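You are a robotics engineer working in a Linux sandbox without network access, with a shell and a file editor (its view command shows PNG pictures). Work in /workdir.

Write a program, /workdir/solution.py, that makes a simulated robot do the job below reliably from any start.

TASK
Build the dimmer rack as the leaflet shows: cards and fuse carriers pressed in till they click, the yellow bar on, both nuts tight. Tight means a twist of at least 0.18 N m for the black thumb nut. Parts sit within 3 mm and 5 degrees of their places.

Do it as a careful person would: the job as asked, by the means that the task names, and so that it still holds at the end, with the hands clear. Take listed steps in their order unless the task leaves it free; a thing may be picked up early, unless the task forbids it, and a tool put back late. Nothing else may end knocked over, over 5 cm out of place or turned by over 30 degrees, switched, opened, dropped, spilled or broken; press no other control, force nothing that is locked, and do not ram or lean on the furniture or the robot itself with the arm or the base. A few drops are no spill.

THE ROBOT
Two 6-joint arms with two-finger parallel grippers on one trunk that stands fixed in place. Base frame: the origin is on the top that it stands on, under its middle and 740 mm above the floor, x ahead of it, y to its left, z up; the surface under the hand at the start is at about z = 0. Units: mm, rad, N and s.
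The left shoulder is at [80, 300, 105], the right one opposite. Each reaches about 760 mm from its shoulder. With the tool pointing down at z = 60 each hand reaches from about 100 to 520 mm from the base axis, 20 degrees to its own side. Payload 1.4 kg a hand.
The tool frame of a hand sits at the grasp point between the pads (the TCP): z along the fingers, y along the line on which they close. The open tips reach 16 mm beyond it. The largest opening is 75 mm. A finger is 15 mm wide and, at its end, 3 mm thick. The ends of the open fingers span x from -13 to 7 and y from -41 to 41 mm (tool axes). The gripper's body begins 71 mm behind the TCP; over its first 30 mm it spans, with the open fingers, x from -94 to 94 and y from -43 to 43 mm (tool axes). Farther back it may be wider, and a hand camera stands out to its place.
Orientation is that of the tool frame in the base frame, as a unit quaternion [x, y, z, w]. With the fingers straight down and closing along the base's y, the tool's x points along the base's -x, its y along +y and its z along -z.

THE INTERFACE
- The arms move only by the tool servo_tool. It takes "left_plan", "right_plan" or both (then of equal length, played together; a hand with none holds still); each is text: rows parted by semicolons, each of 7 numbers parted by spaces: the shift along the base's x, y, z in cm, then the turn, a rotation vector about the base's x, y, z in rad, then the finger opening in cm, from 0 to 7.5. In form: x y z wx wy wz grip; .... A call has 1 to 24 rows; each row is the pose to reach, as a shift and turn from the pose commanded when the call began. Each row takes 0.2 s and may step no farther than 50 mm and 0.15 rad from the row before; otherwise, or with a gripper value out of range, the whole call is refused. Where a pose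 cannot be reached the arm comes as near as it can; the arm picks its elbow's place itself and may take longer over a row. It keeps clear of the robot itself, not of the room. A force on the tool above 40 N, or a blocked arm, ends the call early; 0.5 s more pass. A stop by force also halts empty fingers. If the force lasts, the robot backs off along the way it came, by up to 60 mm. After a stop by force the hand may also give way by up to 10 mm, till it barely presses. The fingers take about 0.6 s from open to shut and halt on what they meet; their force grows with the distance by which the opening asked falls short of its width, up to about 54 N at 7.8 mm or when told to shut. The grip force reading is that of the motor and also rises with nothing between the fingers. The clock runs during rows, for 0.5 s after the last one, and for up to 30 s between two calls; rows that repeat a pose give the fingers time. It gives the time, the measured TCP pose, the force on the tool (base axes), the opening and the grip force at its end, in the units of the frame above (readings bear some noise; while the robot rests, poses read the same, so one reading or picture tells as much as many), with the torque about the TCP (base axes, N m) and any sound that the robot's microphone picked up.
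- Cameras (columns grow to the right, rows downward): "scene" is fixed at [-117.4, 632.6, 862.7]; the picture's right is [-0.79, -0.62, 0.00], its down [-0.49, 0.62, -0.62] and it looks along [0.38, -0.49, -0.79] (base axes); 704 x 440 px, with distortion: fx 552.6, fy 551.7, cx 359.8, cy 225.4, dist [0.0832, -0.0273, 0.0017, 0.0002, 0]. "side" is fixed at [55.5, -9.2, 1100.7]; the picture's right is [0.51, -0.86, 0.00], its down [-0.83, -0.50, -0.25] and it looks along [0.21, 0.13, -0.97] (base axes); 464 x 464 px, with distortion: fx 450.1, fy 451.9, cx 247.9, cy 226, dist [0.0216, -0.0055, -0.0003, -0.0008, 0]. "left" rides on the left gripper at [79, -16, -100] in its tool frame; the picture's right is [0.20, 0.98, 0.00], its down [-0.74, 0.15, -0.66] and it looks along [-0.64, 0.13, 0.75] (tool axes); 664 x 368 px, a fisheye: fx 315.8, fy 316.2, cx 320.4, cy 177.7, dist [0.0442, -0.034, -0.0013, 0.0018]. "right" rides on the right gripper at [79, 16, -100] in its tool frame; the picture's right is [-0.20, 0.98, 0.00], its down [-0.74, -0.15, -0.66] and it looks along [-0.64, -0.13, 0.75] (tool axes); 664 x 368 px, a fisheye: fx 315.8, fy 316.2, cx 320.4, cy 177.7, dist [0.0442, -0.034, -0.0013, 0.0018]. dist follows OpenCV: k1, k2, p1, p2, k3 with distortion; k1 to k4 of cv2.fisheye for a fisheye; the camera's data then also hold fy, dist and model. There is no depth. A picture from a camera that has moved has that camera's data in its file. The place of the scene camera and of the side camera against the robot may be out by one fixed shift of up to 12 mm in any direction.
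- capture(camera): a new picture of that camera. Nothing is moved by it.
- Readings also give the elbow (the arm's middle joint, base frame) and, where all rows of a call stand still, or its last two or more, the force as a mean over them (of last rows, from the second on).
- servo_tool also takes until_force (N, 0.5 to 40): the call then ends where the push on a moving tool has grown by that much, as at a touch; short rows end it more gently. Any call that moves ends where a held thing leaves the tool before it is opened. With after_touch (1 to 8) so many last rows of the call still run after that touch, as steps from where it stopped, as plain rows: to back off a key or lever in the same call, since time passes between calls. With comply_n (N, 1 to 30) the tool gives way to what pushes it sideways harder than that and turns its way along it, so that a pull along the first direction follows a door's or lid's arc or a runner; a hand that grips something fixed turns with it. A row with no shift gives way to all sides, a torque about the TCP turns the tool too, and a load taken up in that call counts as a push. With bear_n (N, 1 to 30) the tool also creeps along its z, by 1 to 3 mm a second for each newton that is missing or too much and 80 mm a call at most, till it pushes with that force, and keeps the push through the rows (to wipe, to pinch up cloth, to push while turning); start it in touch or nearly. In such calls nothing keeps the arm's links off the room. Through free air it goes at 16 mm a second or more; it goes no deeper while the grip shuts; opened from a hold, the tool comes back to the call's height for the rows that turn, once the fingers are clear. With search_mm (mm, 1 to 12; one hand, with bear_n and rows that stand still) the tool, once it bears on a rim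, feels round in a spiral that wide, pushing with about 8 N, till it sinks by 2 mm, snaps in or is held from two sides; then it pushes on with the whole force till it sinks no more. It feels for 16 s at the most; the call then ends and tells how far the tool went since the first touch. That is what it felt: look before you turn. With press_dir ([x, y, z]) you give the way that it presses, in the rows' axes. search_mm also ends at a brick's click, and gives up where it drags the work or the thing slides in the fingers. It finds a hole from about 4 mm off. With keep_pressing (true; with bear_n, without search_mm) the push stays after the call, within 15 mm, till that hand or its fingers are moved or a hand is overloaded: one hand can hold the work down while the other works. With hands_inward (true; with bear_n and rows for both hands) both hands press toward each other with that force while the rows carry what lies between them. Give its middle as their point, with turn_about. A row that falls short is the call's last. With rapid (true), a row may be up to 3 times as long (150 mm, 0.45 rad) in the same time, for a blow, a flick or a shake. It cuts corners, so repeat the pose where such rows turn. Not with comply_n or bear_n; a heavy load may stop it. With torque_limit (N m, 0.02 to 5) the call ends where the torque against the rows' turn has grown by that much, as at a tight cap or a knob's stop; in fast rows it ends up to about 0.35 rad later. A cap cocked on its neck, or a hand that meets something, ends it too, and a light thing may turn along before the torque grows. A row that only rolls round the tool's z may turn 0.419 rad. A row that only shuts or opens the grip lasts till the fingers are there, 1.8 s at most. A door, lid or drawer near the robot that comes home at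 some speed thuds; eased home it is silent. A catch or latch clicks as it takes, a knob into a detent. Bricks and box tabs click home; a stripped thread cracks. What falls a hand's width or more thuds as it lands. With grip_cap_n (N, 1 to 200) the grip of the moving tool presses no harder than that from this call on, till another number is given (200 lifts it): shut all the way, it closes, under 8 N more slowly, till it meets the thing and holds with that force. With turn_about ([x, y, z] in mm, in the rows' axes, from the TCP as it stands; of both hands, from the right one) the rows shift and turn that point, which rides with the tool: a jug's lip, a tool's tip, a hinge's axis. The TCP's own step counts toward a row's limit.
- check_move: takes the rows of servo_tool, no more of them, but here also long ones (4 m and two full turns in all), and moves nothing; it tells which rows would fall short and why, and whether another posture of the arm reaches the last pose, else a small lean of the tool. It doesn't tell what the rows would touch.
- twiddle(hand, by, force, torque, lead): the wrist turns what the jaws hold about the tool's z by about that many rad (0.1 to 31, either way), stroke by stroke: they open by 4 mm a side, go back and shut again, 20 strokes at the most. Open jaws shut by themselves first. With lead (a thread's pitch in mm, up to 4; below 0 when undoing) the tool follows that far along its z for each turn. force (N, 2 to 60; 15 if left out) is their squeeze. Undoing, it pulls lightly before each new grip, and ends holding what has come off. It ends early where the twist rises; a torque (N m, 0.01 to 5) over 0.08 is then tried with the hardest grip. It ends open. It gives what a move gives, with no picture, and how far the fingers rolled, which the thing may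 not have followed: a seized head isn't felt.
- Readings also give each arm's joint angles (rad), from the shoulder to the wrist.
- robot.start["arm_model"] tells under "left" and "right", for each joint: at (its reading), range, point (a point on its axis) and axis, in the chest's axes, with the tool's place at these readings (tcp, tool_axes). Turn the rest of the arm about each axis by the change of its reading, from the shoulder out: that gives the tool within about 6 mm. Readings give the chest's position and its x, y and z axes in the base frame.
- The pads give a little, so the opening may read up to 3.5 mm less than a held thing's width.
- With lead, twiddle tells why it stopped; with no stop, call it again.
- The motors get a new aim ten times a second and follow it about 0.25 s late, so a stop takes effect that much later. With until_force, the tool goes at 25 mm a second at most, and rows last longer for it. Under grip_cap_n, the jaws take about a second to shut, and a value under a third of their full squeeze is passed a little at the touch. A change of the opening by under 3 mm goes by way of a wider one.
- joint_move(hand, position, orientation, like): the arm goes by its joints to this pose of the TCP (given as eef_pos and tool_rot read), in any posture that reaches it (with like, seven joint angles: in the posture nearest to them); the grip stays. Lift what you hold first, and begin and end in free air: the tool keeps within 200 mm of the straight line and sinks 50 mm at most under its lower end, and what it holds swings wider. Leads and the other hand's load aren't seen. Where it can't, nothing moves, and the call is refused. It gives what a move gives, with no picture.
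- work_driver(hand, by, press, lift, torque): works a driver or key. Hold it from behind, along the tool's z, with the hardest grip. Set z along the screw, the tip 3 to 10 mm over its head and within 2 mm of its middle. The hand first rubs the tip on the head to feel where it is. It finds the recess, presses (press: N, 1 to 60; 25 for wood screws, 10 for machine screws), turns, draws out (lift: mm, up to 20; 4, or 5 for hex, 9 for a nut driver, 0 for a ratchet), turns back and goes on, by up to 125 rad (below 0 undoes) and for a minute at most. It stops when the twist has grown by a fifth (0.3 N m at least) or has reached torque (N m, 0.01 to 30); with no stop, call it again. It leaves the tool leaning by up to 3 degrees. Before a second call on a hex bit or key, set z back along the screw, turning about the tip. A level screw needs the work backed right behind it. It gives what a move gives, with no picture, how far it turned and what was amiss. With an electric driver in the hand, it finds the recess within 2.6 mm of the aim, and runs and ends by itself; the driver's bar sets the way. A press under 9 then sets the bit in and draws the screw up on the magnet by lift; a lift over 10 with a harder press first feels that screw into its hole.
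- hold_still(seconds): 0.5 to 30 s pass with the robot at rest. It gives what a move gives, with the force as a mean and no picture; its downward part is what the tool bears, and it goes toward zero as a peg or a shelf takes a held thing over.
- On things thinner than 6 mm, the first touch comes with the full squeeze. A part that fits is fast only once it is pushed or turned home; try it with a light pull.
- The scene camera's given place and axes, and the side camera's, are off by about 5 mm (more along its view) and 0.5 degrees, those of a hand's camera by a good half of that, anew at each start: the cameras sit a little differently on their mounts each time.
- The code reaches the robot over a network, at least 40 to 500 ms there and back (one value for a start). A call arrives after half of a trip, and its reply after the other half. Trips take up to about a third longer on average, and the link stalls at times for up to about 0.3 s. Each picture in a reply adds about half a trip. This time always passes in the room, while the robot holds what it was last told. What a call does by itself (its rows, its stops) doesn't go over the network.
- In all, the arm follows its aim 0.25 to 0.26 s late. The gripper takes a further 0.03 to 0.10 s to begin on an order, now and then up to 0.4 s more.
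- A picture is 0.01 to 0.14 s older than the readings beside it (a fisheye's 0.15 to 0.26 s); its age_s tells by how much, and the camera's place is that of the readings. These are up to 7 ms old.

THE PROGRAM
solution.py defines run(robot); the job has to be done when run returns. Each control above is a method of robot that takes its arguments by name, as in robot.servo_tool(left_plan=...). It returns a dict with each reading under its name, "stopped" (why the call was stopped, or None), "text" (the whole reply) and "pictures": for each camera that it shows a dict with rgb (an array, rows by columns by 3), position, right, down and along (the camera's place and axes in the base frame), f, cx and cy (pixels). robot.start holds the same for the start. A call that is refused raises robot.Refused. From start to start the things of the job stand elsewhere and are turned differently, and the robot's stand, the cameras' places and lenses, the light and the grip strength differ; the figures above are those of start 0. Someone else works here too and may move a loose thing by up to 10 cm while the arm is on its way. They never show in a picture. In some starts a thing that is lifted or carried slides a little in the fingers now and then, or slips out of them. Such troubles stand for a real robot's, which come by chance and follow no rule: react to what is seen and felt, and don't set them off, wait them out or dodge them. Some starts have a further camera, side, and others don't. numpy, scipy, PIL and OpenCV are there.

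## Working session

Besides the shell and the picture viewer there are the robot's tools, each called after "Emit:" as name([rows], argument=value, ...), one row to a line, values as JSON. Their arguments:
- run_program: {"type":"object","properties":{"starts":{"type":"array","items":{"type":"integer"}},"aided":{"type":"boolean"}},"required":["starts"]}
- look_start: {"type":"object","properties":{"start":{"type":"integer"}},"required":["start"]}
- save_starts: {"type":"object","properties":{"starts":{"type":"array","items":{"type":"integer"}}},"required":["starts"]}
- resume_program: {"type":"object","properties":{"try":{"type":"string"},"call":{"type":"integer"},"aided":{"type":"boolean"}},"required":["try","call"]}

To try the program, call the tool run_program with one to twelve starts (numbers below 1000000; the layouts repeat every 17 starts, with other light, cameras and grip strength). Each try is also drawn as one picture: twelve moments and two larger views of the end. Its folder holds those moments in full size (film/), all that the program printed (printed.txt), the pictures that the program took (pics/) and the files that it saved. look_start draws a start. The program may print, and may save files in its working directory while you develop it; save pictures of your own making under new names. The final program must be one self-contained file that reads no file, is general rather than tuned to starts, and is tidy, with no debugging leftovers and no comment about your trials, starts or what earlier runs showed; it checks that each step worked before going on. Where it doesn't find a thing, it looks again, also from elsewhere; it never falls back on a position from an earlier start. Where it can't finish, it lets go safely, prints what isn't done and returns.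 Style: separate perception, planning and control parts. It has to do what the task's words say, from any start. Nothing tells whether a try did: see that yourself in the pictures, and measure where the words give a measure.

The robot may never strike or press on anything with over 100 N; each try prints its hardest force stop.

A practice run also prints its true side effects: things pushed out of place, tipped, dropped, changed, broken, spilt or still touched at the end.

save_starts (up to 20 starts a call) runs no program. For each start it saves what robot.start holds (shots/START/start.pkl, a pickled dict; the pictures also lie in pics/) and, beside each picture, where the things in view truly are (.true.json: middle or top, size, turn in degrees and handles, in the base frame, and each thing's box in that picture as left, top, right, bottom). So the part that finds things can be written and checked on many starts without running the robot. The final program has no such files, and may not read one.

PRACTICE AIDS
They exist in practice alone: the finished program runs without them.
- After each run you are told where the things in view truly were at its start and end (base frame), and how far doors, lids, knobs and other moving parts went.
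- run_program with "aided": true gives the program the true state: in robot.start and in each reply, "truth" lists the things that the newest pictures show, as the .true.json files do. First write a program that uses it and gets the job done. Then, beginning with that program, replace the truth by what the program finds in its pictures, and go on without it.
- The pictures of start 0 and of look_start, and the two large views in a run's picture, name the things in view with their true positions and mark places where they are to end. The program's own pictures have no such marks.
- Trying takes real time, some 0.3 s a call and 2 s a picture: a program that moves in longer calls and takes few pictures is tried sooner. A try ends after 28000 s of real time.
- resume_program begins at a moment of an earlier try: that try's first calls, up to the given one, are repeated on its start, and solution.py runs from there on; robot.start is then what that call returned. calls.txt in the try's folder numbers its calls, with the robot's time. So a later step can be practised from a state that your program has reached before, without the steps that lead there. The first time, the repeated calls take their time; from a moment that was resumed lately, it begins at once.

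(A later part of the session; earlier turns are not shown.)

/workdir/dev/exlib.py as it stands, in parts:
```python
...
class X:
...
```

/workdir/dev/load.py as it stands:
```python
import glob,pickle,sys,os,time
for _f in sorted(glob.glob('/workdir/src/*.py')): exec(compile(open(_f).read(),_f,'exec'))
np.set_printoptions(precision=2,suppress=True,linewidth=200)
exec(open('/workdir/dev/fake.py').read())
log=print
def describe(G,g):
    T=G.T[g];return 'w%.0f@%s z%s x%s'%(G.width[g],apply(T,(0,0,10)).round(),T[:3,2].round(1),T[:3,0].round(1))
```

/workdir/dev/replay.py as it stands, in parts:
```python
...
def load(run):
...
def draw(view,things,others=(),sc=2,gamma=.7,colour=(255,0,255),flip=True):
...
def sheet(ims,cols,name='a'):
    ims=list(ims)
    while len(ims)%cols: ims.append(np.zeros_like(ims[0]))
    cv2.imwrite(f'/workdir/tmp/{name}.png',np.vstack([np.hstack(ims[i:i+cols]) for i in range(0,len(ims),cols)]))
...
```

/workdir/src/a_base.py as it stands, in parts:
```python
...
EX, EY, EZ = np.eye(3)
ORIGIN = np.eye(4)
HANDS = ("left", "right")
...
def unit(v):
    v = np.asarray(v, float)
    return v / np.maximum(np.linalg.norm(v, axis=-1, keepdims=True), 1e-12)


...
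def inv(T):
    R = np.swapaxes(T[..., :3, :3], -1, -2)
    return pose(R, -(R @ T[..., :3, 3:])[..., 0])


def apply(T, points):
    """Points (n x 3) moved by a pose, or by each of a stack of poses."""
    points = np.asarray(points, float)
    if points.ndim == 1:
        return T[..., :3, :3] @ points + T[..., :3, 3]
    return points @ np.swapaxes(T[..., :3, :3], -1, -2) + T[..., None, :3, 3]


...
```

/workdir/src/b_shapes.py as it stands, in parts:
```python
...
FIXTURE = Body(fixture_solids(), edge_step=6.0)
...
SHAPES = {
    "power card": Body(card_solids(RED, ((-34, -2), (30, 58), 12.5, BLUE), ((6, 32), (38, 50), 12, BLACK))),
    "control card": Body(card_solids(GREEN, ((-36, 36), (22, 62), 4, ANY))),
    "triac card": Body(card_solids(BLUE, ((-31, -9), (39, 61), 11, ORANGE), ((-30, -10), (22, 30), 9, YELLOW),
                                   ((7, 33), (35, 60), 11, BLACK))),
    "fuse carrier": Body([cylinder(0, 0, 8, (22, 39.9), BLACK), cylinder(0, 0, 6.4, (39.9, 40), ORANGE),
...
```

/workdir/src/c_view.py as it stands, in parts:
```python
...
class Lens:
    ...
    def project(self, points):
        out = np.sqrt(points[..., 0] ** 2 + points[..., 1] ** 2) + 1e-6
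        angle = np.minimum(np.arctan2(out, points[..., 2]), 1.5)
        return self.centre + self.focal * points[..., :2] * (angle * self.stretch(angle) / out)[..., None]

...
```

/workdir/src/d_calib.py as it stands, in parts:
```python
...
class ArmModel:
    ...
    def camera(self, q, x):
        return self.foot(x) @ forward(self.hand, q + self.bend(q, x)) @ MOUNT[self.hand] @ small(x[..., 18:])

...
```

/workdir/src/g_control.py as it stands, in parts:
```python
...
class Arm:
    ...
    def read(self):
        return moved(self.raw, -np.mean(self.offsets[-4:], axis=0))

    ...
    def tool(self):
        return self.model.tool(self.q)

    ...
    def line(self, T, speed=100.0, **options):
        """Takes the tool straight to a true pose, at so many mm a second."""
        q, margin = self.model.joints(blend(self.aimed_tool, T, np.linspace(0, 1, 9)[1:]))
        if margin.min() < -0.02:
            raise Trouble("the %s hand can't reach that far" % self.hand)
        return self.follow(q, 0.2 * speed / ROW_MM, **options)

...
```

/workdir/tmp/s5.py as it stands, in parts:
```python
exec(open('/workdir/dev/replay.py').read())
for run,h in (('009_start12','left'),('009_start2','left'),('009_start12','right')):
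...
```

```bash
cd /workdir; cat dev/ex3.py; sed -n 845,870p runs/009_start2/dev.txt | cut -c1-220; sed -n 868,900p runs/009_start12/dev.txt | cut -c1-220
```

```text
import pickle
np.set_printoptions(precision=2,suppress=True,linewidth=200)
def log(*a): pass
def run(robot):
    sc=Scene(robot);arm=sc.arms['right'];rows=[]
    def note(tag,rep,C):
        raw=pose(Rotation.from_quat(rep['right_tool_rot']).as_matrix(),rep['right_eef_pos'])
        p=robot.capture(camera='right')['pictures']['right']
        axes = Rotation.from_matrix(np.array([p[key] for key in ("right", "down", "along")]).T).as_matrix()
        rows.append((tag,C,raw,pose(axes,p['position'])@inv(MOUNT['right']),rep['right_force']))
    for n,q in enumerate((np.array([0.6,0.1,0.0,0.9,0.3,0.5]),)):
        note('move',arm.follow([q]),arm.aim)
        s=np.radians(0.2)*np.array([1,-1,1,-1,1,1])
        for d in [1]*9+[-1]*14+[1]*10+[-3,3,-4,4,-5,5,-6,6]:
            q=q+d*s;note(n,arm.send(forward('right',np.array([q]*2))),arm.aim)
    pickle.dump(rows,open('ex.pkl','wb'))
[1254 c506 v138 cpu98]       again  fuse carrier gain 0.78 share 0.48 cells 569 by [ 2.14  0.31  0.57 -0.01  1.17 -0.11]
[1254 c506 v138 cpu98]       lined up [ 7.79 -2.78  2.38 -0.63  0.34 -0.17]
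[1254 c506 v138 cpu98]          settle [2.34 8.02 2.41] [ 0.84  1.46 -2.32  0.62 -1.06  0.66]
[1258 c507 v138 cpu98]     servo_tool right {'right_plan': 4} t 956.5 F [1.8, 5.9, -0.1] gap 14.3 59.1  {'stops so far': '1, the hardest at 40 N'}
[1258 c507 v138 cpu98]          settle [3.25 5.2  2.18] [ 0.02  0.24 -0.49 -0.95  0.18 -0.04]
[1260 c508 v138 cpu98]     servo_tool right {'right_plan': 3} t 957.8 F [1.7, 5.5, -0.1] gap 14.3 59.1  {'stops so far': '1, the hardest at 40 N'}
[1260 c508 v138 cpu98]          settle [2.87 4.23 2.18] [-0.22 -0.26  0.24 -1.51  0.65 -0.12]
[1262 c509 v138 cpu98]     servo_tool right {'right_plan': 4} t 959.4 F [2.5, 5.4, -0.2] gap 14.3 59.0  {'stops so far': '1, the hardest at 40 N'}
[1262 c509 v138 cpu98]          settle [2.66 4.07 2.13] [-0.11 -0.16  0.06 -1.25  0.41 -0.1 ]
[1265 c510 v138 cpu98]     servo_tool right {'right_plan': 4} t 960.9 F [2.0, 5.8, 0.6] gap 14.3 59.4  {'stops so far': '1, the hardest at 40 N'}
[1269 c511 v138 cpu98]     servo_tool right {'right_plan': 10, 'until_force': 35} t 963.6 F [2.2, 4.0, 14.5] gap 14.3 58.8  {'stops so far': '1, the hardest at 40 N'}
[1269 c511 v138 cpu98]       down -4 [ 5.78 -1.98 20.46 -1.17 -1.79  0.02] 0.0, 1.0]]
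stops so far: 1, the hardest at 40 N
[1271 c512 v139 cpu98]       look right share 0.51 off [ 1.04 -0.85 -0.36 -0.33  0.2  -0.28]
[1273 c513 v140 cpu98]       look left share 0.75 off [-1.02  0.71 -0.24  0.21 -0.03  0.14]
[1273 c513 v140 cpu98]       locate fuse carrier gain 0.80 share 0.44 cells 541 by [-0.28 -0.13 -0.64 -1.17  0.28 -0.08]
[1273 c513 v140 cpu98]       again  fuse carrier gain 0.80 share 0.44 cells 541 by [-0.28 -0.13 -0.64 -1.17  0.28 -0.08]
[1273 c513 v140 cpu98]       ended at [ 6.38 -2.15 20.09 -2.51 -1.48 -0.22]
[1276 c514 v140 cpu98]     servo_tool right {'right_plan': 2} t 965.9 F [-1.0, -0.9, -0.2] gap 22.4 0.1  {'stops so far': '1, the hardest at 40 N'}
[1278 c515 v140 cpu98]     servo_tool right {'right_plan': 5} t 967.7 F [-0.2, 0.8, -0.6] gap 22.4 0.0  {'stops so far': '1, the hardest at 40 N'}
[1280 c516 v141 cpu98]       look right share 0.81 off [ 0.74 -0.52  0.11  0.09  0.01 -0.2 ]
[1281 c517 v142 cpu98]       look left share 0.67 off [ 0.6   0.12 -0.3  -0.05 -0.33 -0.16]
[1281 c517 v142 cpu98]       locate fuse carrier gain -0.56 share 0.24 cells 585 by [ 0.26  0.69  0.52 -0.24  0.11  0.03]
[1281 c517 v142 cpu98]       again  fuse carrier gain 0.82 share 0.61 cells 466 by [ -5.75   1.18 -16.82   1.77  -2.07   0.03]
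[1281 c517 v142 cpu98]       released [ 1.8  -1.08  3.08 -0.75 -3.55 -0.12]
[1281 c517 v142 cpu98] PLACE fuse carrier 3
[1236 c499 v132 cpu71]     servo_tool left {'left_plan': 3} t 968.7 F [0.5, -1.1, -0.1] gap 14.4 56.8  
[1236 c499 v132 cpu71]          settle [ 0.18 -0.44  0.46] [ 0.01  0.12 -0.26  0.17 -0.05 -0.01]
[1238 c500 v132 cpu71]     servo_tool left {'left_plan': 3} t 970.2 F [0.7, 0.8, 0.4] gap 14.4 57.3  
[1239 c501 v133 cpu71]       look left share 0.72 off [-0.89  0.23 -0.3   0.06  0.11  0.06]
[1241 c502 v134 cpu71]       look right share 0.80 off [ 0.17 -0.03  0.05  0.02 -0.16 -0.06]
[1242 c502 v134 cpu71]       locate fuse carrier gain 0.70 share 0.55 cells 511 by [ 0.1  -0.01  0.22 -0.92 -0.38  0.02]
[1242 c502 v134 cpu71]       again  fuse carrier gain 0.77 share 0.59 cells 510 by [ 0.14 -0.13  0.28 -1.62 -0.99 -1.02]
[1242 c502 v134 cpu71]       lined up [ 0.42 -0.47 -0.31 -1.67 -1.11 -0.96]
[1244 c503 v134 cpu71]     servo_tool left {'left_plan': 5} t 973.7 F [1.1, -0.8, 0.2] gap 14.4 56.7  
[1244 c503 v134 cpu71]          settle [-0.63  0.68 -3.29] [ 0.04  0.58 -0.15  0.36 -0.26  0.42]
[1246 c504 v134 cpu71]     servo_tool left {'left_plan': 3} t 975.2 F [0.6, 0.7, -0.4] gap 14.4 57.1  
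[1246 c504 v134 cpu71]          settle [-0.86 -0.02 -2.25] [-0.05  0.08  0.39 -0.33 -0.11 -0.13]
[1248 c505 v134 cpu71]     servo_tool left {'left_plan': 3} t 976.7 F [0.0, -0.1, -0.4] gap 14.4 57.2  
[1248 c505 v134 cpu71]          settle [ 1.09 -0.73  0.29] [-0.02 -0.02  0.03 -0.33  0.23 -0.06]
[1250 c506 v134 cpu71]     servo_tool left {'left_plan': 3} t 978.2 F [0.4, -0.5, 0.3] gap 14.4 56.8  
[1250 c506 v134 cpu71]          settle [ 0.89 -0.32  1.66] [ 0.05 -0.43  0.31 -0.51  0.13 -0.13]
[1251 c507 v134 cpu71]     servo_tool left {'left_plan': 3} t 979.7 F [1.1, 0.2, -0.3] gap 14.4 56.9  
[1253 c508 v135 cpu71]       look left share 0.72 off [-0.33 -0.12 -0.43 -0.01  0.2   0.09]
[1255 c509 v136 cpu71]       look right share 0.80 off [ 0.31  0.05  0.08  0.02 -0.16 -0.02]
[1255 c509 v136 cpu71]       locate fuse carrier gain 0.67 share 0.52 cells 502 by [-0.07 -0.92 -0.32 -0.83 -0.48 -0.02]
[1255 c509 v136 cpu71]       again  fuse carrier gain 0.73 share 0.57 cells 506 by [-0.1  -1.05 -0.37 -1.92 -1.2   5.12]
[1255 c509 v136 cpu71]       lined up [ 0.14 -1.36  1.41 -1.69 -1.04  5.24]
[1255 c509 v136 cpu71]          settle [0.24 0.06 1.54] [-0.42  1.53 -2.73  2.93  2.41 -5.13]
[1259 c510 v136 cpu71]     servo_tool left {'left_plan': 7} t 983.5 F [0.4, -0.7, -0.7] gap 14.4 57.0  
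[1259 c510 v136 cpu71]          settle [-0.46  0.76 -1.18] [-0.11  0.55 -0.62  0.89  0.26  0.03]
[1261 c511 v136 cpu71]     servo_tool left {'left_plan': 3} t 985.1 F [1.0, -0.6, -0.4] gap 14.4 57.0  
[1261 c511 v136 cpu71]          settle [-1.2  -0.31  0.45] [-0.1  -0.1   0.02  0.07 -0.13 -0.13]
[1264 c512 v136 cpu71]     servo_tool left {'left_plan': 3} t 986.6 F [1.3, -1.0, -0.7] gap 14.4 57.0  
[1264 c512 v136 cpu71]          settle [-0.29 -0.19 -0.49] [-0.02 -0.16  0.36 -0.41 -0.07 -0.05]
[1265 c513 v136 cpu71]     servo_tool left {'left_plan': 3} t 988.1 F [-0.9, -0.1, -1.1] gap 14.4 57.0  
[1269 c514 v136 cpu71]     servo_tool left {'left_plan': 10, 'until_force': 35} t 991.0 F [-0.2, 2.9, 10.2] gap 14.4 57.1  
[1269 c514 v136 cpu71]       down -4 [-1.39  2.54 20.88  1.83  1.22 -0.04] 0.0, 1.0]]
[1271 c515 v137 cpu71]       look left share 0.74 off [-0.84  0.3  -0.54 -0.08  0.02  0.17]
```

```bash
cd /workdir; cat > tmp/v1.py <<'EOF'
exec(open('/workdir/dev/replay.py').read())
run=sys.argv[1];nums=[int(a) for a in sys.argv[3:]];half=int(sys.argv[2])
sc,views,D=load(run);ims=[]
for n in nums:
    v=views[n];v.camera=v.camera0
    tools={h:sc.models[h].tool(v.stances[h][0]) for h in HANDS}
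    k=min(range(len(v.parts)),key=lambda k:min(np.linalg.norm(apply(v.parts[k][1],SHAPES[v.parts[k][0]].middle)-tools[h][:3,3]) for h in HANDS if v.stances[h][1]<60))
    th=[(SHAPES[a],T) for a,T in v.parts];s=max(2,int(round(200/half)))
    c=v.lens.project(apply(inv(v.camera),apply(th[k][1],th[k][0].middle*[1,1,.4])))
    for t in ([],[th[k],(FIXTURE,ORIGIN)]):
        im=draw(v,t,[x for j,x in enumerate(th) if j!=k],sc=s,gamma=.6,flip=False)
        im=cv2.getRectSubPix(im,(2*half*s,2*half*s),tuple(float(x) for x in (c+.5)*s))[::-1,::-1].copy();cv2.putText(im,'%d %s'%(n,v.hand),(5,20),0,.6,(0,255,255),2);ims.append(im)
sheet(ims,4)
EOF
python3 tmp/v1.py 009_start12 50 135 136 137 138 
```

```text
(no output)
```

View /workdir/tmp/a.png

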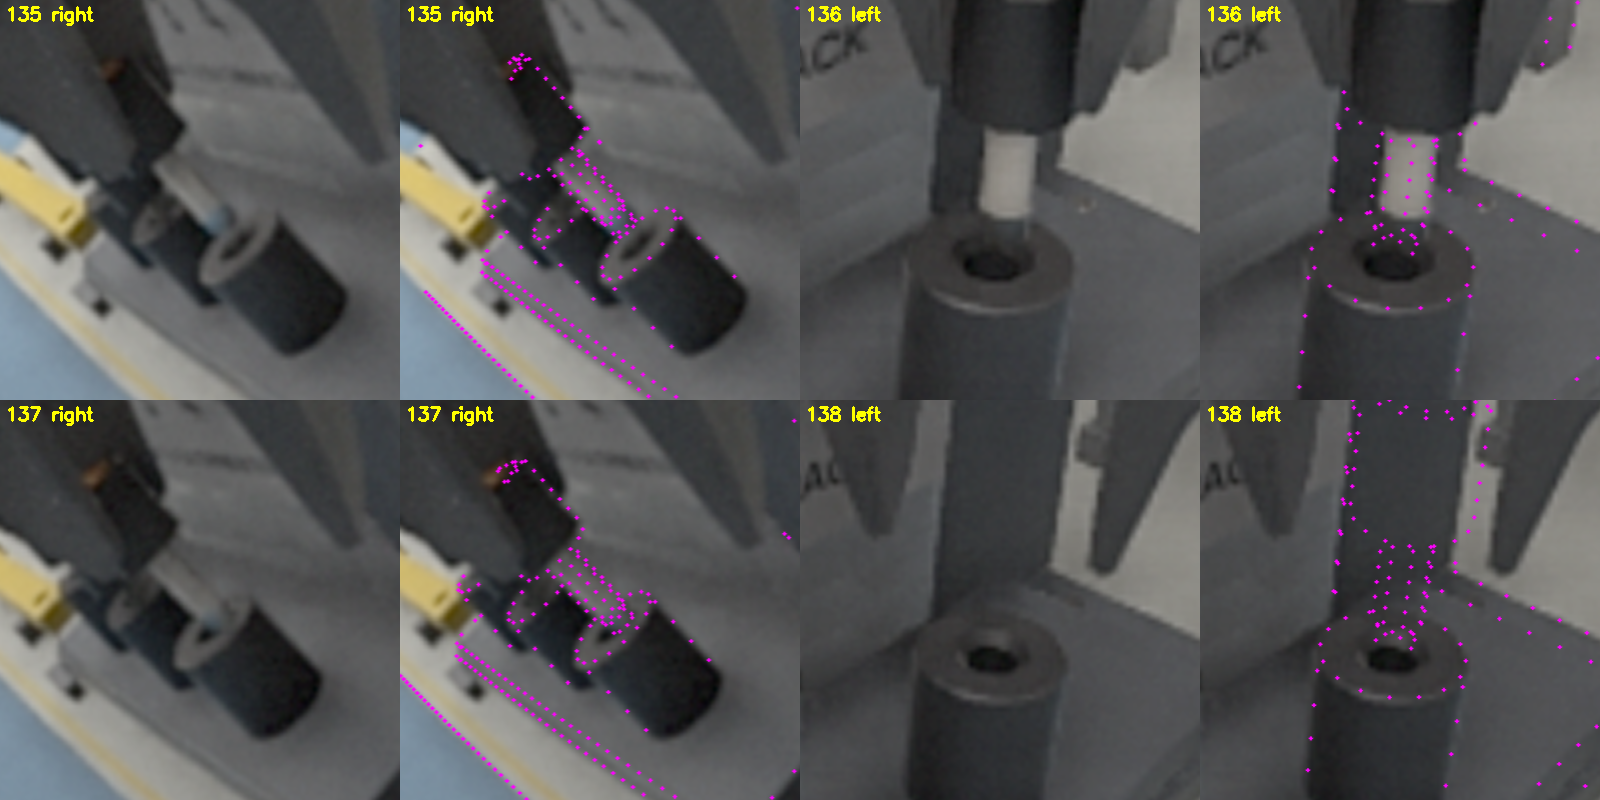

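```bash
cd /workdir; cat dev/geofit.py; python3 - <<'EOF'
import json
for t in json.load(open('/workdir/shots/2/pics/000_scene.true.json')): print(t)
EOF
ls shots/2 shots/2/pics; grep -n "locate fuse\|locate nut\|locate bar" runs/009_start12/dev.txt | cut -c1-120 | head -80
```

```text
exec(open('/workdir/dev/replay.py').read())
def owner(body):
    d=np.stack([(body.edge@s.planes[:,:3].T+s.planes[:,3]).max(1) for s in body.solids],1)
    n1=np.stack([np.minimum((body.sides[:,0]@s.planes[:,:3].T).max(1),(body.sides[:,1]@s.planes[:,:3].T).max(1)) for s in body.solids],1)
    two=np.stack([(abs(body.edge@s.planes[:,:3].T+s.planes[:,3])<1e-2).sum(1)>=2 for s in body.solids],1)
    return np.argmin(abs(d)+(1-n1)+5*~two,1)
def gather(body,items,reach):
    R=[]
    for v,T,others in items:
        idx=v.outline(body,T,others)[0]
        if not len(idx): continue
        p,pl,q=v.find_edges(body,T,others,reach);mis,sl=edge_rows(inv(v.camera)@T,p,pl,v.lens.focal[0])
        R.append(np.c_[idx,mis,sl[:,:3],q])
    return np.concatenate(R)
def report(body,R,groups=None):
    own=owner(body);idx=R[:,0].astype(int)
    for k,s in enumerate(body.solids):
        m=own[idx]==k
        if m.sum()<30: continue
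        r=R[m];i=idx[m];lo,hi=s.corners.min(0),s.corners.max(0);pull=r[:,2:5];P=body.edge[i]
        if len(s.planes)==6:
            J=np.stack([pull[:,a]*(abs(P[:,a]-e[a])<1e-2) for a in range(3) for e in(lo,hi)],1);base=np.c_[lo,hi].ravel()
        else:
            c=(lo+hi)/2;rad=unit((P-c)*[1,1,0]);J=np.stack([pull[:,0],pull[:,1],(pull*rad).sum(1),pull[:,2]*(abs(P[:,2]-lo[2])<1e-2),pull[:,2]*(abs(P[:,2]-hi[2])<1e-2)],1);base=np.r_[c[:2],np.linalg.norm(s.corners[0,:2]-c[:2])*(1+math.cos(math.pi/(len(s.planes)-2)))/2,lo[2],hi[2]]
        x=np.zeros(J.shape[1])
        for sc in(3,2,1,.7,.5,.5,.5):
            w=r[:,5]**2/(1+((r[:,1]+J@x)/sc)**2)**2;H=J.T@(J*w[:,None])+np.eye(len(x))*.3;x=-np.linalg.solve(H,J.T@(w*r[:,1]))
        sd=np.sqrt(np.diag(np.linalg.inv(H)))
        print(k,'box' if len(x)==6 else 'cyl',' '.join(('%.1f(%+.1f)'%(b+d,d) if e<.4 else '[%.1f]'%b) for b,d,e in zip(base,x,sd)),'n',m.sum(),'inl %.2f'%np.mean((abs(r[:,1]+J@x)<1)&(r[:,5]>.2)))
if __name__=='__main__':
    items=[]
    for run in sorted(glob.glob('runs/00[67]_*')):
        sc,V,D=load(run[5:]);items+=[(v,ORIGIN,[(ROOM,ORIGIN)]) for v in V if v.sighting]
    report(FIXTURE,gather(FIXTURE,items,4))
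time_s
things
shots/2:
pics
start.pkl

shots/2/pics:
000_left.json
000_left.png
000_left.true.json
000_right.json
000_right.png
000_right.true.json
000_scene.json
000_scene.png
000_scene.true.json
000_side.json
000_side.png
000_side.true.json
592:[896 c351 v93 cpu52]       locate fuse carrier gain 1.32 share 0.64 cells 285 by [ 0.1  -0.17 -0.12 -0.1   0.39 -0.2
612:[913 c362 v94 cpu53]       locate fuse carrier gain 1.58 share 0.51 cells 344 by [ 1.01  0.33  0.57 -0.44 -1.03  0.0
620:[935 c367 v96 cpu54]       locate fuse carrier gain 1.26 share 0.67 cells 452 by [-2.59  0.9   2.03  0.04  0.12  0.0
633:[952 c374 v98 cpu54]       locate fuse carrier gain 0.91 share 0.60 cells 432 by [ 0.18 -0.29 -0.29 -0.77 -0.23  0. 
647:[968 c381 v100 cpu55]       locate fuse carrier gain 1.06 share 0.66 cells 426 by [ 0.06 -0.22 -0.21 -0.69 -1.99 -0.
662:[987 c388 v102 cpu55]       locate fuse carrier gain 0.68 share 0.48 cells 318 by [ 0.38 -0.53  1.12  0.08 -0.03 -0.
669:[995 c392 v104 cpu56]       locate fuse carrier gain 0.86 share 0.61 cells 437 by [ 0.16  0.04  0.08 -0.85  0.99 -0.
676:[1002 c394 v105 cpu57]       locate fuse carrier gain 1.69 share 0.66 cells 409 by [ 0.39 -0.31 -0.7  -0.6  -0.27 -0
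696:[1015 c405 v106 cpu58]       locate fuse carrier gain 1.50 share 0.52 cells 358 by [ 0.82  0.27 -0.13 -0.09  0.65  0
703:[1036 c409 v108 cpu59]       locate fuse carrier gain 1.10 share 0.55 cells 652 by [-1.55 -0.19  1.48 -0.11  1.4  -0
716:[1051 c416 v110 cpu59]       locate fuse carrier gain 1.00 share 0.57 cells 647 by [-0.01  1.04 -0.19 -0.05 -0.    0
730:[1070 c423 v112 cpu60]       locate fuse carrier gain 0.76 share 0.50 cells 626 by [-0.09 -0.48  0.17 -0.42 -0.39 -0
745:[1088 c430 v114 cpu60]       locate fuse carrier gain 0.73 share 0.55 cells 468 by [ 0.52 -0.39  0.45 -0.34 -0.87  0
752:[1095 c434 v116 cpu60]       locate fuse carrier gain 0.94 share 0.56 cells 653 by [-0.25 -0.17  0.03  1.97  0.47 -0
760:[1105 c437 v117 cpu62]       locate fuse carrier gain 1.53 share 0.69 cells 313 by [-0.09  0.31 -0.29 -0.17 -0.15  0
780:[1119 c448 v118 cpu62]       locate fuse carrier gain 1.32 share 0.50 cells 323 by [ 0.2  -0.57 -0.39  0.18  0.12 -0
790:[1146 c455 v120 cpu64]       locate fuse carrier gain 0.86 share 0.47 cells 438 by [ 0.6  -0.09  0.36  1.95  0.01 -0
803:[1161 c462 v122 cpu64]       locate fuse carrier gain 0.90 share 0.51 cells 398 by [ 0.24 -0.57 -0.03 -0.74 -0.21 -0
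817:[1175 c469 v124 cpu65]       locate fuse carrier gain 0.58 share 0.59 cells 396 by [ 0.   -0.22  0.23  0.18  0.07 -0
833:[1204 c480 v129 cpu69]       locate fuse carrier gain 0.86 share 0.58 cells 378 by [-0.26  0.26  0.41 -0.48 -0.18  0
853:[1217 c491 v130 cpu69]       locate fuse carrier gain 0.92 share 0.57 cells 367 by [ 0.36  0.97  0.1   0.4  -0.9  -0
860:[1229 c495 v132 cpu70]       locate fuse carrier gain 0.86 share 0.53 cells 522 by [ 0.55 -0.91  1.77  0.24  0.25  0
873:[1242 c502 v134 cpu71]       locate fuse carrier gain 0.70 share 0.55 cells 511 by [ 0.1  -0.01  0.22 -0.92 -0.38  0
887:[1255 c509 v136 cpu71]       locate fuse carrier gain 0.67 share 0.52 cells 502 by [-0.07 -0.92 -0.32 -0.83 -0.48 -0
902:[1273 c516 v138 cpu72]       locate fuse carrier gain 0.57 share 0.54 cells 522 by [0.27 0.43 0.94 0.65 1.34 2.75]
909:[1280 c520 v140 cpu72]       locate fuse carrier gain -1.15 share 0.18 cells 607 by [-1.93 -0.49 -1.2  -0.07 -0.18 -
916:[1287 c522 v141 cpu75]       locate bar gain 2.45 share 0.89 cells 1227 by [ 0.03 -0.2  -0.36  0.13  0.41 -0.09]
935:[1300 c533 v142 cpu75]       locate bar gain 2.43 share 0.93 cells 983 by [ 0.28 -0.    0.03  0.21 -0.76 -0.36]
940:[1309 c536 v143 cpu76]       locate bar gain 2.13 share 0.91 cells 978 by [ 0.13 -0.03  0.09 -0.12 -0.74  0.01]
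952:[1320 c544 v144 cpu76]       locate bar gain 2.44 share 0.83 cells 1243 by [-0.75 -0.27 -1.68  0.17  3.96  0.06]
956:[1326 c546 v145 cpu78]       locate bar gain 2.47 share 0.95 cells 1394 by [ 0.03 -0.16 -0.34  0.46 -0.17 -0.12]
967:[1336 c552 v146 cpu78]       locate bar gain 1.92 share 0.92 cells 1117 by [-0.13 -0.09  1.01 -0.9  -0.64 -0.04]
972:[1348 c555 v147 cpu79]       locate bar gain 2.40 share 0.88 cells 1089 by [ 0.43 -0.03 -0.16 -0.15 -0.26  0.02]
984:[1361 c563 v148 cpu79]       locate bar gain 2.46 share 0.96 cells 1377 by [ 1.51 -1.   -1.79  0.33  3.65 -0.34]
988:[1368 c565 v149 cpu82]       locate bar gain 2.43 share 0.96 cells 1386 by [-0.23 -0.28 -0.83  0.45  0.73 -0.07]
1004:[1381 c574 v150 cpu82]       locate bar gain 2.42 share 0.80 cells 1098 by [ 0.9  -0.02 -0.8  -0.15 -0.03 -0.13]
1008:[1395 c577 v151 cpu83]       locate bar gain 2.28 share 0.83 cells 1056 by [-0.77 -0.    0.13  0.13  0.31 -0.05]
1016:[1403 c583 v152 cpu84]       locate bar gain 2.40 share 0.96 cells 1432 by [ 0.22 -0.06 -1.33  0.57  2.31 -0.06]
1019:[1408 c585 v153 cpu85]       locate bar gain 2.40 share 0.96 cells 1407 by [-0.06  0.13 -0.71  0.23  0.5  -0.14]
1029:[1417 c591 v154 cpu85]       locate bar gain 2.34 share 0.85 cells 1079 by [ 0.07 -0.09  0.32 -0.85 -0.3  -0.06]
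1033:[1426 c593 v155 cpu86]       locate bar gain 2.35 share 0.90 cells 1099 by [-0.55 -0.01  0.32  0.   -0.22 -0.  ]
1045:[1438 c601 v156 cpu86]       locate bar gain 2.44 share 0.96 cells 1395 by [ 0.86 -0.62 -1.72  0.71  2.67 -0.12]
1050:[1443 c603 v157 cpu88]       locate bar gain 2.43 share 0.96 cells 1390 by [-0.16  0.3  -0.7   0.34  0.27 -0.17]
1068:[1455 c613 v158 cpu88]       locate bar gain 2.32 share 0.91 cells 1078 by [-0.16 -0.06  0.08 -0.61 -0.15 -0.06]
1073:[1467 c616 v159 cpu90]       locate bar gain 2.45 share 0.84 cells 1116 by [ 0.32 -0.05 -0.25 -0.52 -0.3   0.09]
1085:[1477 c624 v160 cpu90]       locate bar gain 2.44 share 0.96 cells 1383 by [ 0.22 -0.65 -1.09  0.9   2.95 -0.15]
1089:[1484 c626 v161 cpu93]       locate bar gain 2.43 share 0.96 cells 1403 by [-0.09  0.27 -0.52  0.25  0.57 -0.08]
1105:[1496 c635 v162 cpu93]       locate bar gain 2.44 share 0.89 cells 1075 by [ 0.41 -0.07  0.47 -1.13 -0.65  0.07]
1110:[1510 c638 v163 cpu94]       locate bar gain 2.07 share 0.89 cells 1083 by [-0.18  0.01 -0.38  0.52  0.21 -0.43]
1121:[1519 c645 v164 cpu94]       locate bar gain 2.43 share 0.96 cells 1429 by [-0.48  0.11 -0.94  0.92  2.83 -0.  ]
1125:[1524 c647 v165 cpu96]       locate bar gain 2.44 share 0.96 cells 1390 by [ 0.13  0.12 -0.61  0.26  0.33 -0.08]
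1143:[1535 c657 v166 cpu96]       locate bar gain 2.02 share 0.89 cells 1083 by [ 0.17 -0.07  0.31 -0.69 -0.48 -0.24]
1147:[1542 c659 v167 cpu97]       locate bar gain 2.15 share 0.91 cells 1109 by [-0.79  0.03  0.14  0.42 -0.13 -0.01]
1159:[1553 c667 v168 cpu97]       locate bar gain 2.43 share 0.96 cells 1398 by [ 1.37  0.06 -2.04  0.56  2.89 -0.08]
1163:[1557 c669 v169 cpu99]       locate bar gain 2.44 share 0.96 cells 1394 by [-0.05  0.66 -0.6   0.24  0.05 -0.11]
1174:[1565 c675 v170 cpu99]       locate bar gain 2.10 share 0.92 cells 1102 by [ 0.01 -0.13  0.49 -1.23 -0.6   0.06]
1178:[1571 c677 v171 cpu100]       locate bar gain 1.94 share 0.90 cells 1100 by [ 0.18  0.   -0.2   0.11 -0.06 -0.22]
1190:[1583 c685 v172 cpu100]       locate bar gain 2.45 share 0.96 cells 1382 by [-0.85 -0.22 -2.15  0.13  3.31  0.24]
1195:[1588 c687 v173 cpu102]       locate bar gain 2.42 share 0.91 cells 1382 by [-0.1   0.1  -0.62  0.28  0.27 -0.05]
1212:[1598 c696 v174 cpu102]       locate bar gain 1.91 share 0.92 cells 1133 by [ 0.37 -0.1   0.22 -1.02 -0.87 -0.23]
1216:[1604 c698 v175 cpu103]       locate bar gain 2.33 share 0.91 cells 1089 by [-0.62  0.04  0.08  0.54 -0.11 -0.02]
1228:[1614 c706 v176 cpu103]       locate bar gain 2.44 share 0.96 cells 1404 by [ 0.75 -0.25 -2.53  0.59  3.39  0.05]
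1232:[1619 c708 v177 cpu105]       locate bar gain 2.41 share 0.93 cells 1390 by [-0.16  0.36 -0.61  0.28  0.03 -0.09]
1251:[1631 c719 v178 cpu105]       locate bar gain 2.35 share 0.92 cells 1093 by [ 0.02 -0.09 -0.13 -0.85 -0.34 -0.17]
1255:[1636 c721 v179 cpu106]       locate bar gain 2.20 share 0.92 cells 1094 by [-0.64 -0.01  0.15 -0.04 -0.22  0.03]
1267:[1645 c729 v180 cpu106]       locate bar gain 2.43 share 0.96 cells 1399 by [ 0.95 -0.03 -0.36  1.01  2.82 -0.28]
1271:[1650 c731 v181 cpu108]       locate bar gain 2.43 share 0.96 cells 1421 by [-0.03  0.   -0.44  0.35  0.34 -0.07]
1290:[1661 c742 v182 cpu108]       locate bar gain 2.08 share 0.91 cells 1122 by [-0.19 -0.09  0.15 -0.88 -0.39 -0.06]
1295:[1671 c745 v183 cpu110]       locate bar gain 2.44 share 0.83 cells 1118 by [ 0.06 -0.04  0.14 -0.29 -0.31  0.09]
1307:[1683 c753 v184 cpu110]       locate bar gain 2.44 share 0.96 cells 1374 by [ 0.66 -0.39 -1.61  0.34  3.02 -0.22]
1311:[1688 c755 v185 cpu112]       locate bar gain 2.44 share 0.96 cells 1396 by [ 0.02  0.3  -0.72  0.19  0.25 -0.11]
1324:[1697 c762 v186 cpu112]       locate bar gain 2.44 share 0.81 cells 1116 by [ 0.66 -0.12  0.04 -1.34 -0.55  0.06]
1329:[1709 c765 v187 cpu116]       locate bar gain 1.99 share 0.90 cells 1119 by [-0.01 -0.   -0.1   0.1  -0.09 -0.24]
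1336:[1716 c770 v188 cpu116]       locate bar gain 2.44 share 0.85 cells 1446 by [-1.32  0.44 -0.45  1.81  2.86 -0.04]
1342:[1723 c772 v189 cpu119]       locate nut gain 2.37 share 0.85 cells 439 by [-0.36  0.05 -0.33  0.06  0.11  0.16]
1353:[1732 c778 v190 cpu119]       locate nut gain 2.30 share 0.78 cells 419 by [-1.25 -0.55  0.48 -0.06  1.53 -0.02]
1357:[1740 c780 v191 cpu120]       locate nut gain 2.15 share 0.72 cells 420 by [-0.2   1.23  0.8   0.16  0.05 -0.04]
1369:[1753 c788 v192 cpu120]       locate nut gain 2.24 share 0.92 cells 458 by [ 0.43 -0.31 -3.02 -0.08 -1.44 -0.26]
1374:[1762 c791 v193 cpu123]       locate nut gain 2.31 share 0.83 cells 467 by [ 0.33 -0.23 -0.15  0.4   0.06 -0.53]
1388:[1773 c799 v194 cpu123]       locate nut gain 2.12 share 0.71 cells 451 by [-0.13  0.23  0.09 -0.97 -0.89  0.01]
```

```bash
cd /workdir; python3 - <<'EOF'
import json
for t in json.load(open('/workdir/shots/2/pics/000_scene.true.json'))['things']: print({k:v for k,v in t.items() if k!='box'})
EOF
cat > tmp/v2.py <<'EOF'
exec(open('/workdir/dev/replay.py').read())
# rectified crops: virtual pinhole looking at a world point, z up, 10 px per mm
def rect(v,P,half=25,s=8,gamma=.55,up=EZ):
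    C=v.camera[:3,3];z=unit(P-C);x=unit(np.cross(z,up));y=np.cross(z,x)
    g=(np.arange(2*half*s)+.5)/s-half;X,Y=np.meshgrid(g,g);W=P+X[...,None]*x+Y[...,None]*y
    px=v.lens.project(apply(inv(v.camera),W.reshape(-1,3))).reshape(X.shape+(2,)).astype(np.float32)
    im=cv2.remap(v.rgb,px,None,cv2.INTER_CUBIC);im=(255*np.clip(im[...,::-1]/v.white[::-1]/1.1,0,1)**gamma).astype(np.uint8)
    for k in range(-half,half+1,5):
        p=int((k+half)*s);cv2.line(im,(p,0),(p,8),(0,255,255));cv2.line(im,(0,p),(8,p),(0,255,255))
    cv2.putText(im,'%d d%.0f el%.0f'%(v.number,np.linalg.norm(P-C),np.degrees(np.arcsin(-z@up))),(12,28),0,.6,(0,255,255),2)
    def to(Q):
        d=Q-C;d=d/(d@z)[...,None]*np.linalg.norm(P-C);return (np.stack([d@x,d@y],-1)+half)*s-.5
    return im,to
def held(sc,v):
    tools={h:sc.models[h].tool(v.stances[h][0]) for h in HANDS}
    return min(v.parts,key=lambda p:min(np.linalg.norm(apply(p[1],SHAPES[p[0]].middle)-tools[h][:3,3]) for h in HANDS if v.stances[h][1]<60))
if __name__=='__main__':
    run=sys.argv[1];sc,views,D=load(run);ims=[]
    for n in map(int,sys.argv[2:]):
        v=views[n];v.camera=v.camera0;k,T=held(sc,v)
        ims.append(rect(v,apply(T,SHAPES[k].middle*[1,1,.7]),up=T[:3,2])[0])
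    sheet(ims,4)
EOF
python3 tmp/v2.py 009_start12 93 94 95 96 105 106 107 108 118 119 120 130
```

```text
{'name': 'locking bar', 'centre': [255.0, 267.0, 23.0], 'size': [236.0, 14.0, 10.0], 'yaw': -90.0, 'tilt': 0, 'foot_top_z': [18.0, 28.0]}
{'name': 'power card', 'centre': [216.0, 77.0, 31.0], 'size': [26.0, 112.0, 100.0], 'yaw': -22.0, 'tilt': 53, 'foot_top_z': [-10.0, 71.0]}
{'name': 'triac card', 'centre': [407.0, 346.0, 37.0], 'size': [26.0, 112.0, 100.0], 'yaw': -85.0, 'tilt': 77, 'foot_top_z': [-9.0, 83.0]}
{'name': 'control card', 'centre': [207.0, -129.0, 18.0], 'size': [26.0, 112.0, 100.0], 'yaw': 16.0, 'tilt': 74, 'foot_top_z': [-14.0, 50.0]}
{'name': 'triac card', 'centre': [472.0, -183.0, 20.0], 'size': [26.0, 112.0, 100.0], 'yaw': -164.0, 'tilt': 87, 'foot_top_z': [4.0, 35.0]}
{'name': 'triac card', 'centre': [516.0, 230.0, 19.0], 'size': [26.0, 112.0, 100.0], 'yaw': 129.0, 'tilt': 91, 'foot_top_z': [3.0, 35.0]}
{'name': 'fuse carrier', 'centre': [285.0, -377.0, 20.0], 'size': [16.0, 16.0, 40.0], 'yaw': 73.0, 'tilt': 0, 'foot_top_z': [0.0, 40.0]}
{'name': 'fuse carrier', 'centre': [290.0, -426.0, 20.0], 'size': [16.0, 16.0, 40.0], 'yaw': 15.0, 'tilt': 0, 'foot_top_z': [0.0, 40.0]}
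{'name': 'fuse carrier', 'centre': [341.0, -385.0, 20.0], 'size': [16.0, 16.0, 40.0], 'yaw': -118.0, 'tilt': 0, 'foot_top_z': [0.0, 40.0]}
{'name': 'black thumb nut', 'centre': [454.0, 105.0, 16.0], 'size': [26.0, 26.0, 15.0], 'yaw': -25.0, 'tilt': 0, 'foot_top_z': [8.0, 23.0]}
{'name': 'black thumb nut', 'centre': [287.0, -139.0, 16.0], 'size': [26.0, 26.0, 15.0], 'yaw': 27.0, 'tilt': 0, 'foot_top_z': [8.0, 23.0]}
{'name': 'dimmer rack case', 'centre': [325.0, 15.0, 66.0], 'size': [240.0, 164.0, 115.0], 'yaw': -90.0, 'tilt': 0, 'foot_top_z': [8.0, 123.0]}
{'name': 'rack kitting board', 'centre': [375.0, 15.0, 22.0], 'size': [760.0, 300.0, 44.0], 'yaw': -90.0, 'tilt': 0, 'foot_top_z': [0.0, 44.0]}
{'name': 'leaflet', 'centre': [668.0, 88.0, 133.0], 'size': [420.0, 193.0, 265.0], 'yaw': -86.0, 'tilt': 0, 'foot_top_z': [0.0, 265.0]}
{'name': 'scrap tray', 'centre': [245.0, 695.0, 13.0], 'size': [100.0, 85.0, 25.0], 'yaw': -92.0, 'tilt': 0, 'foot_top_z': [0.0, 25.0]}
```

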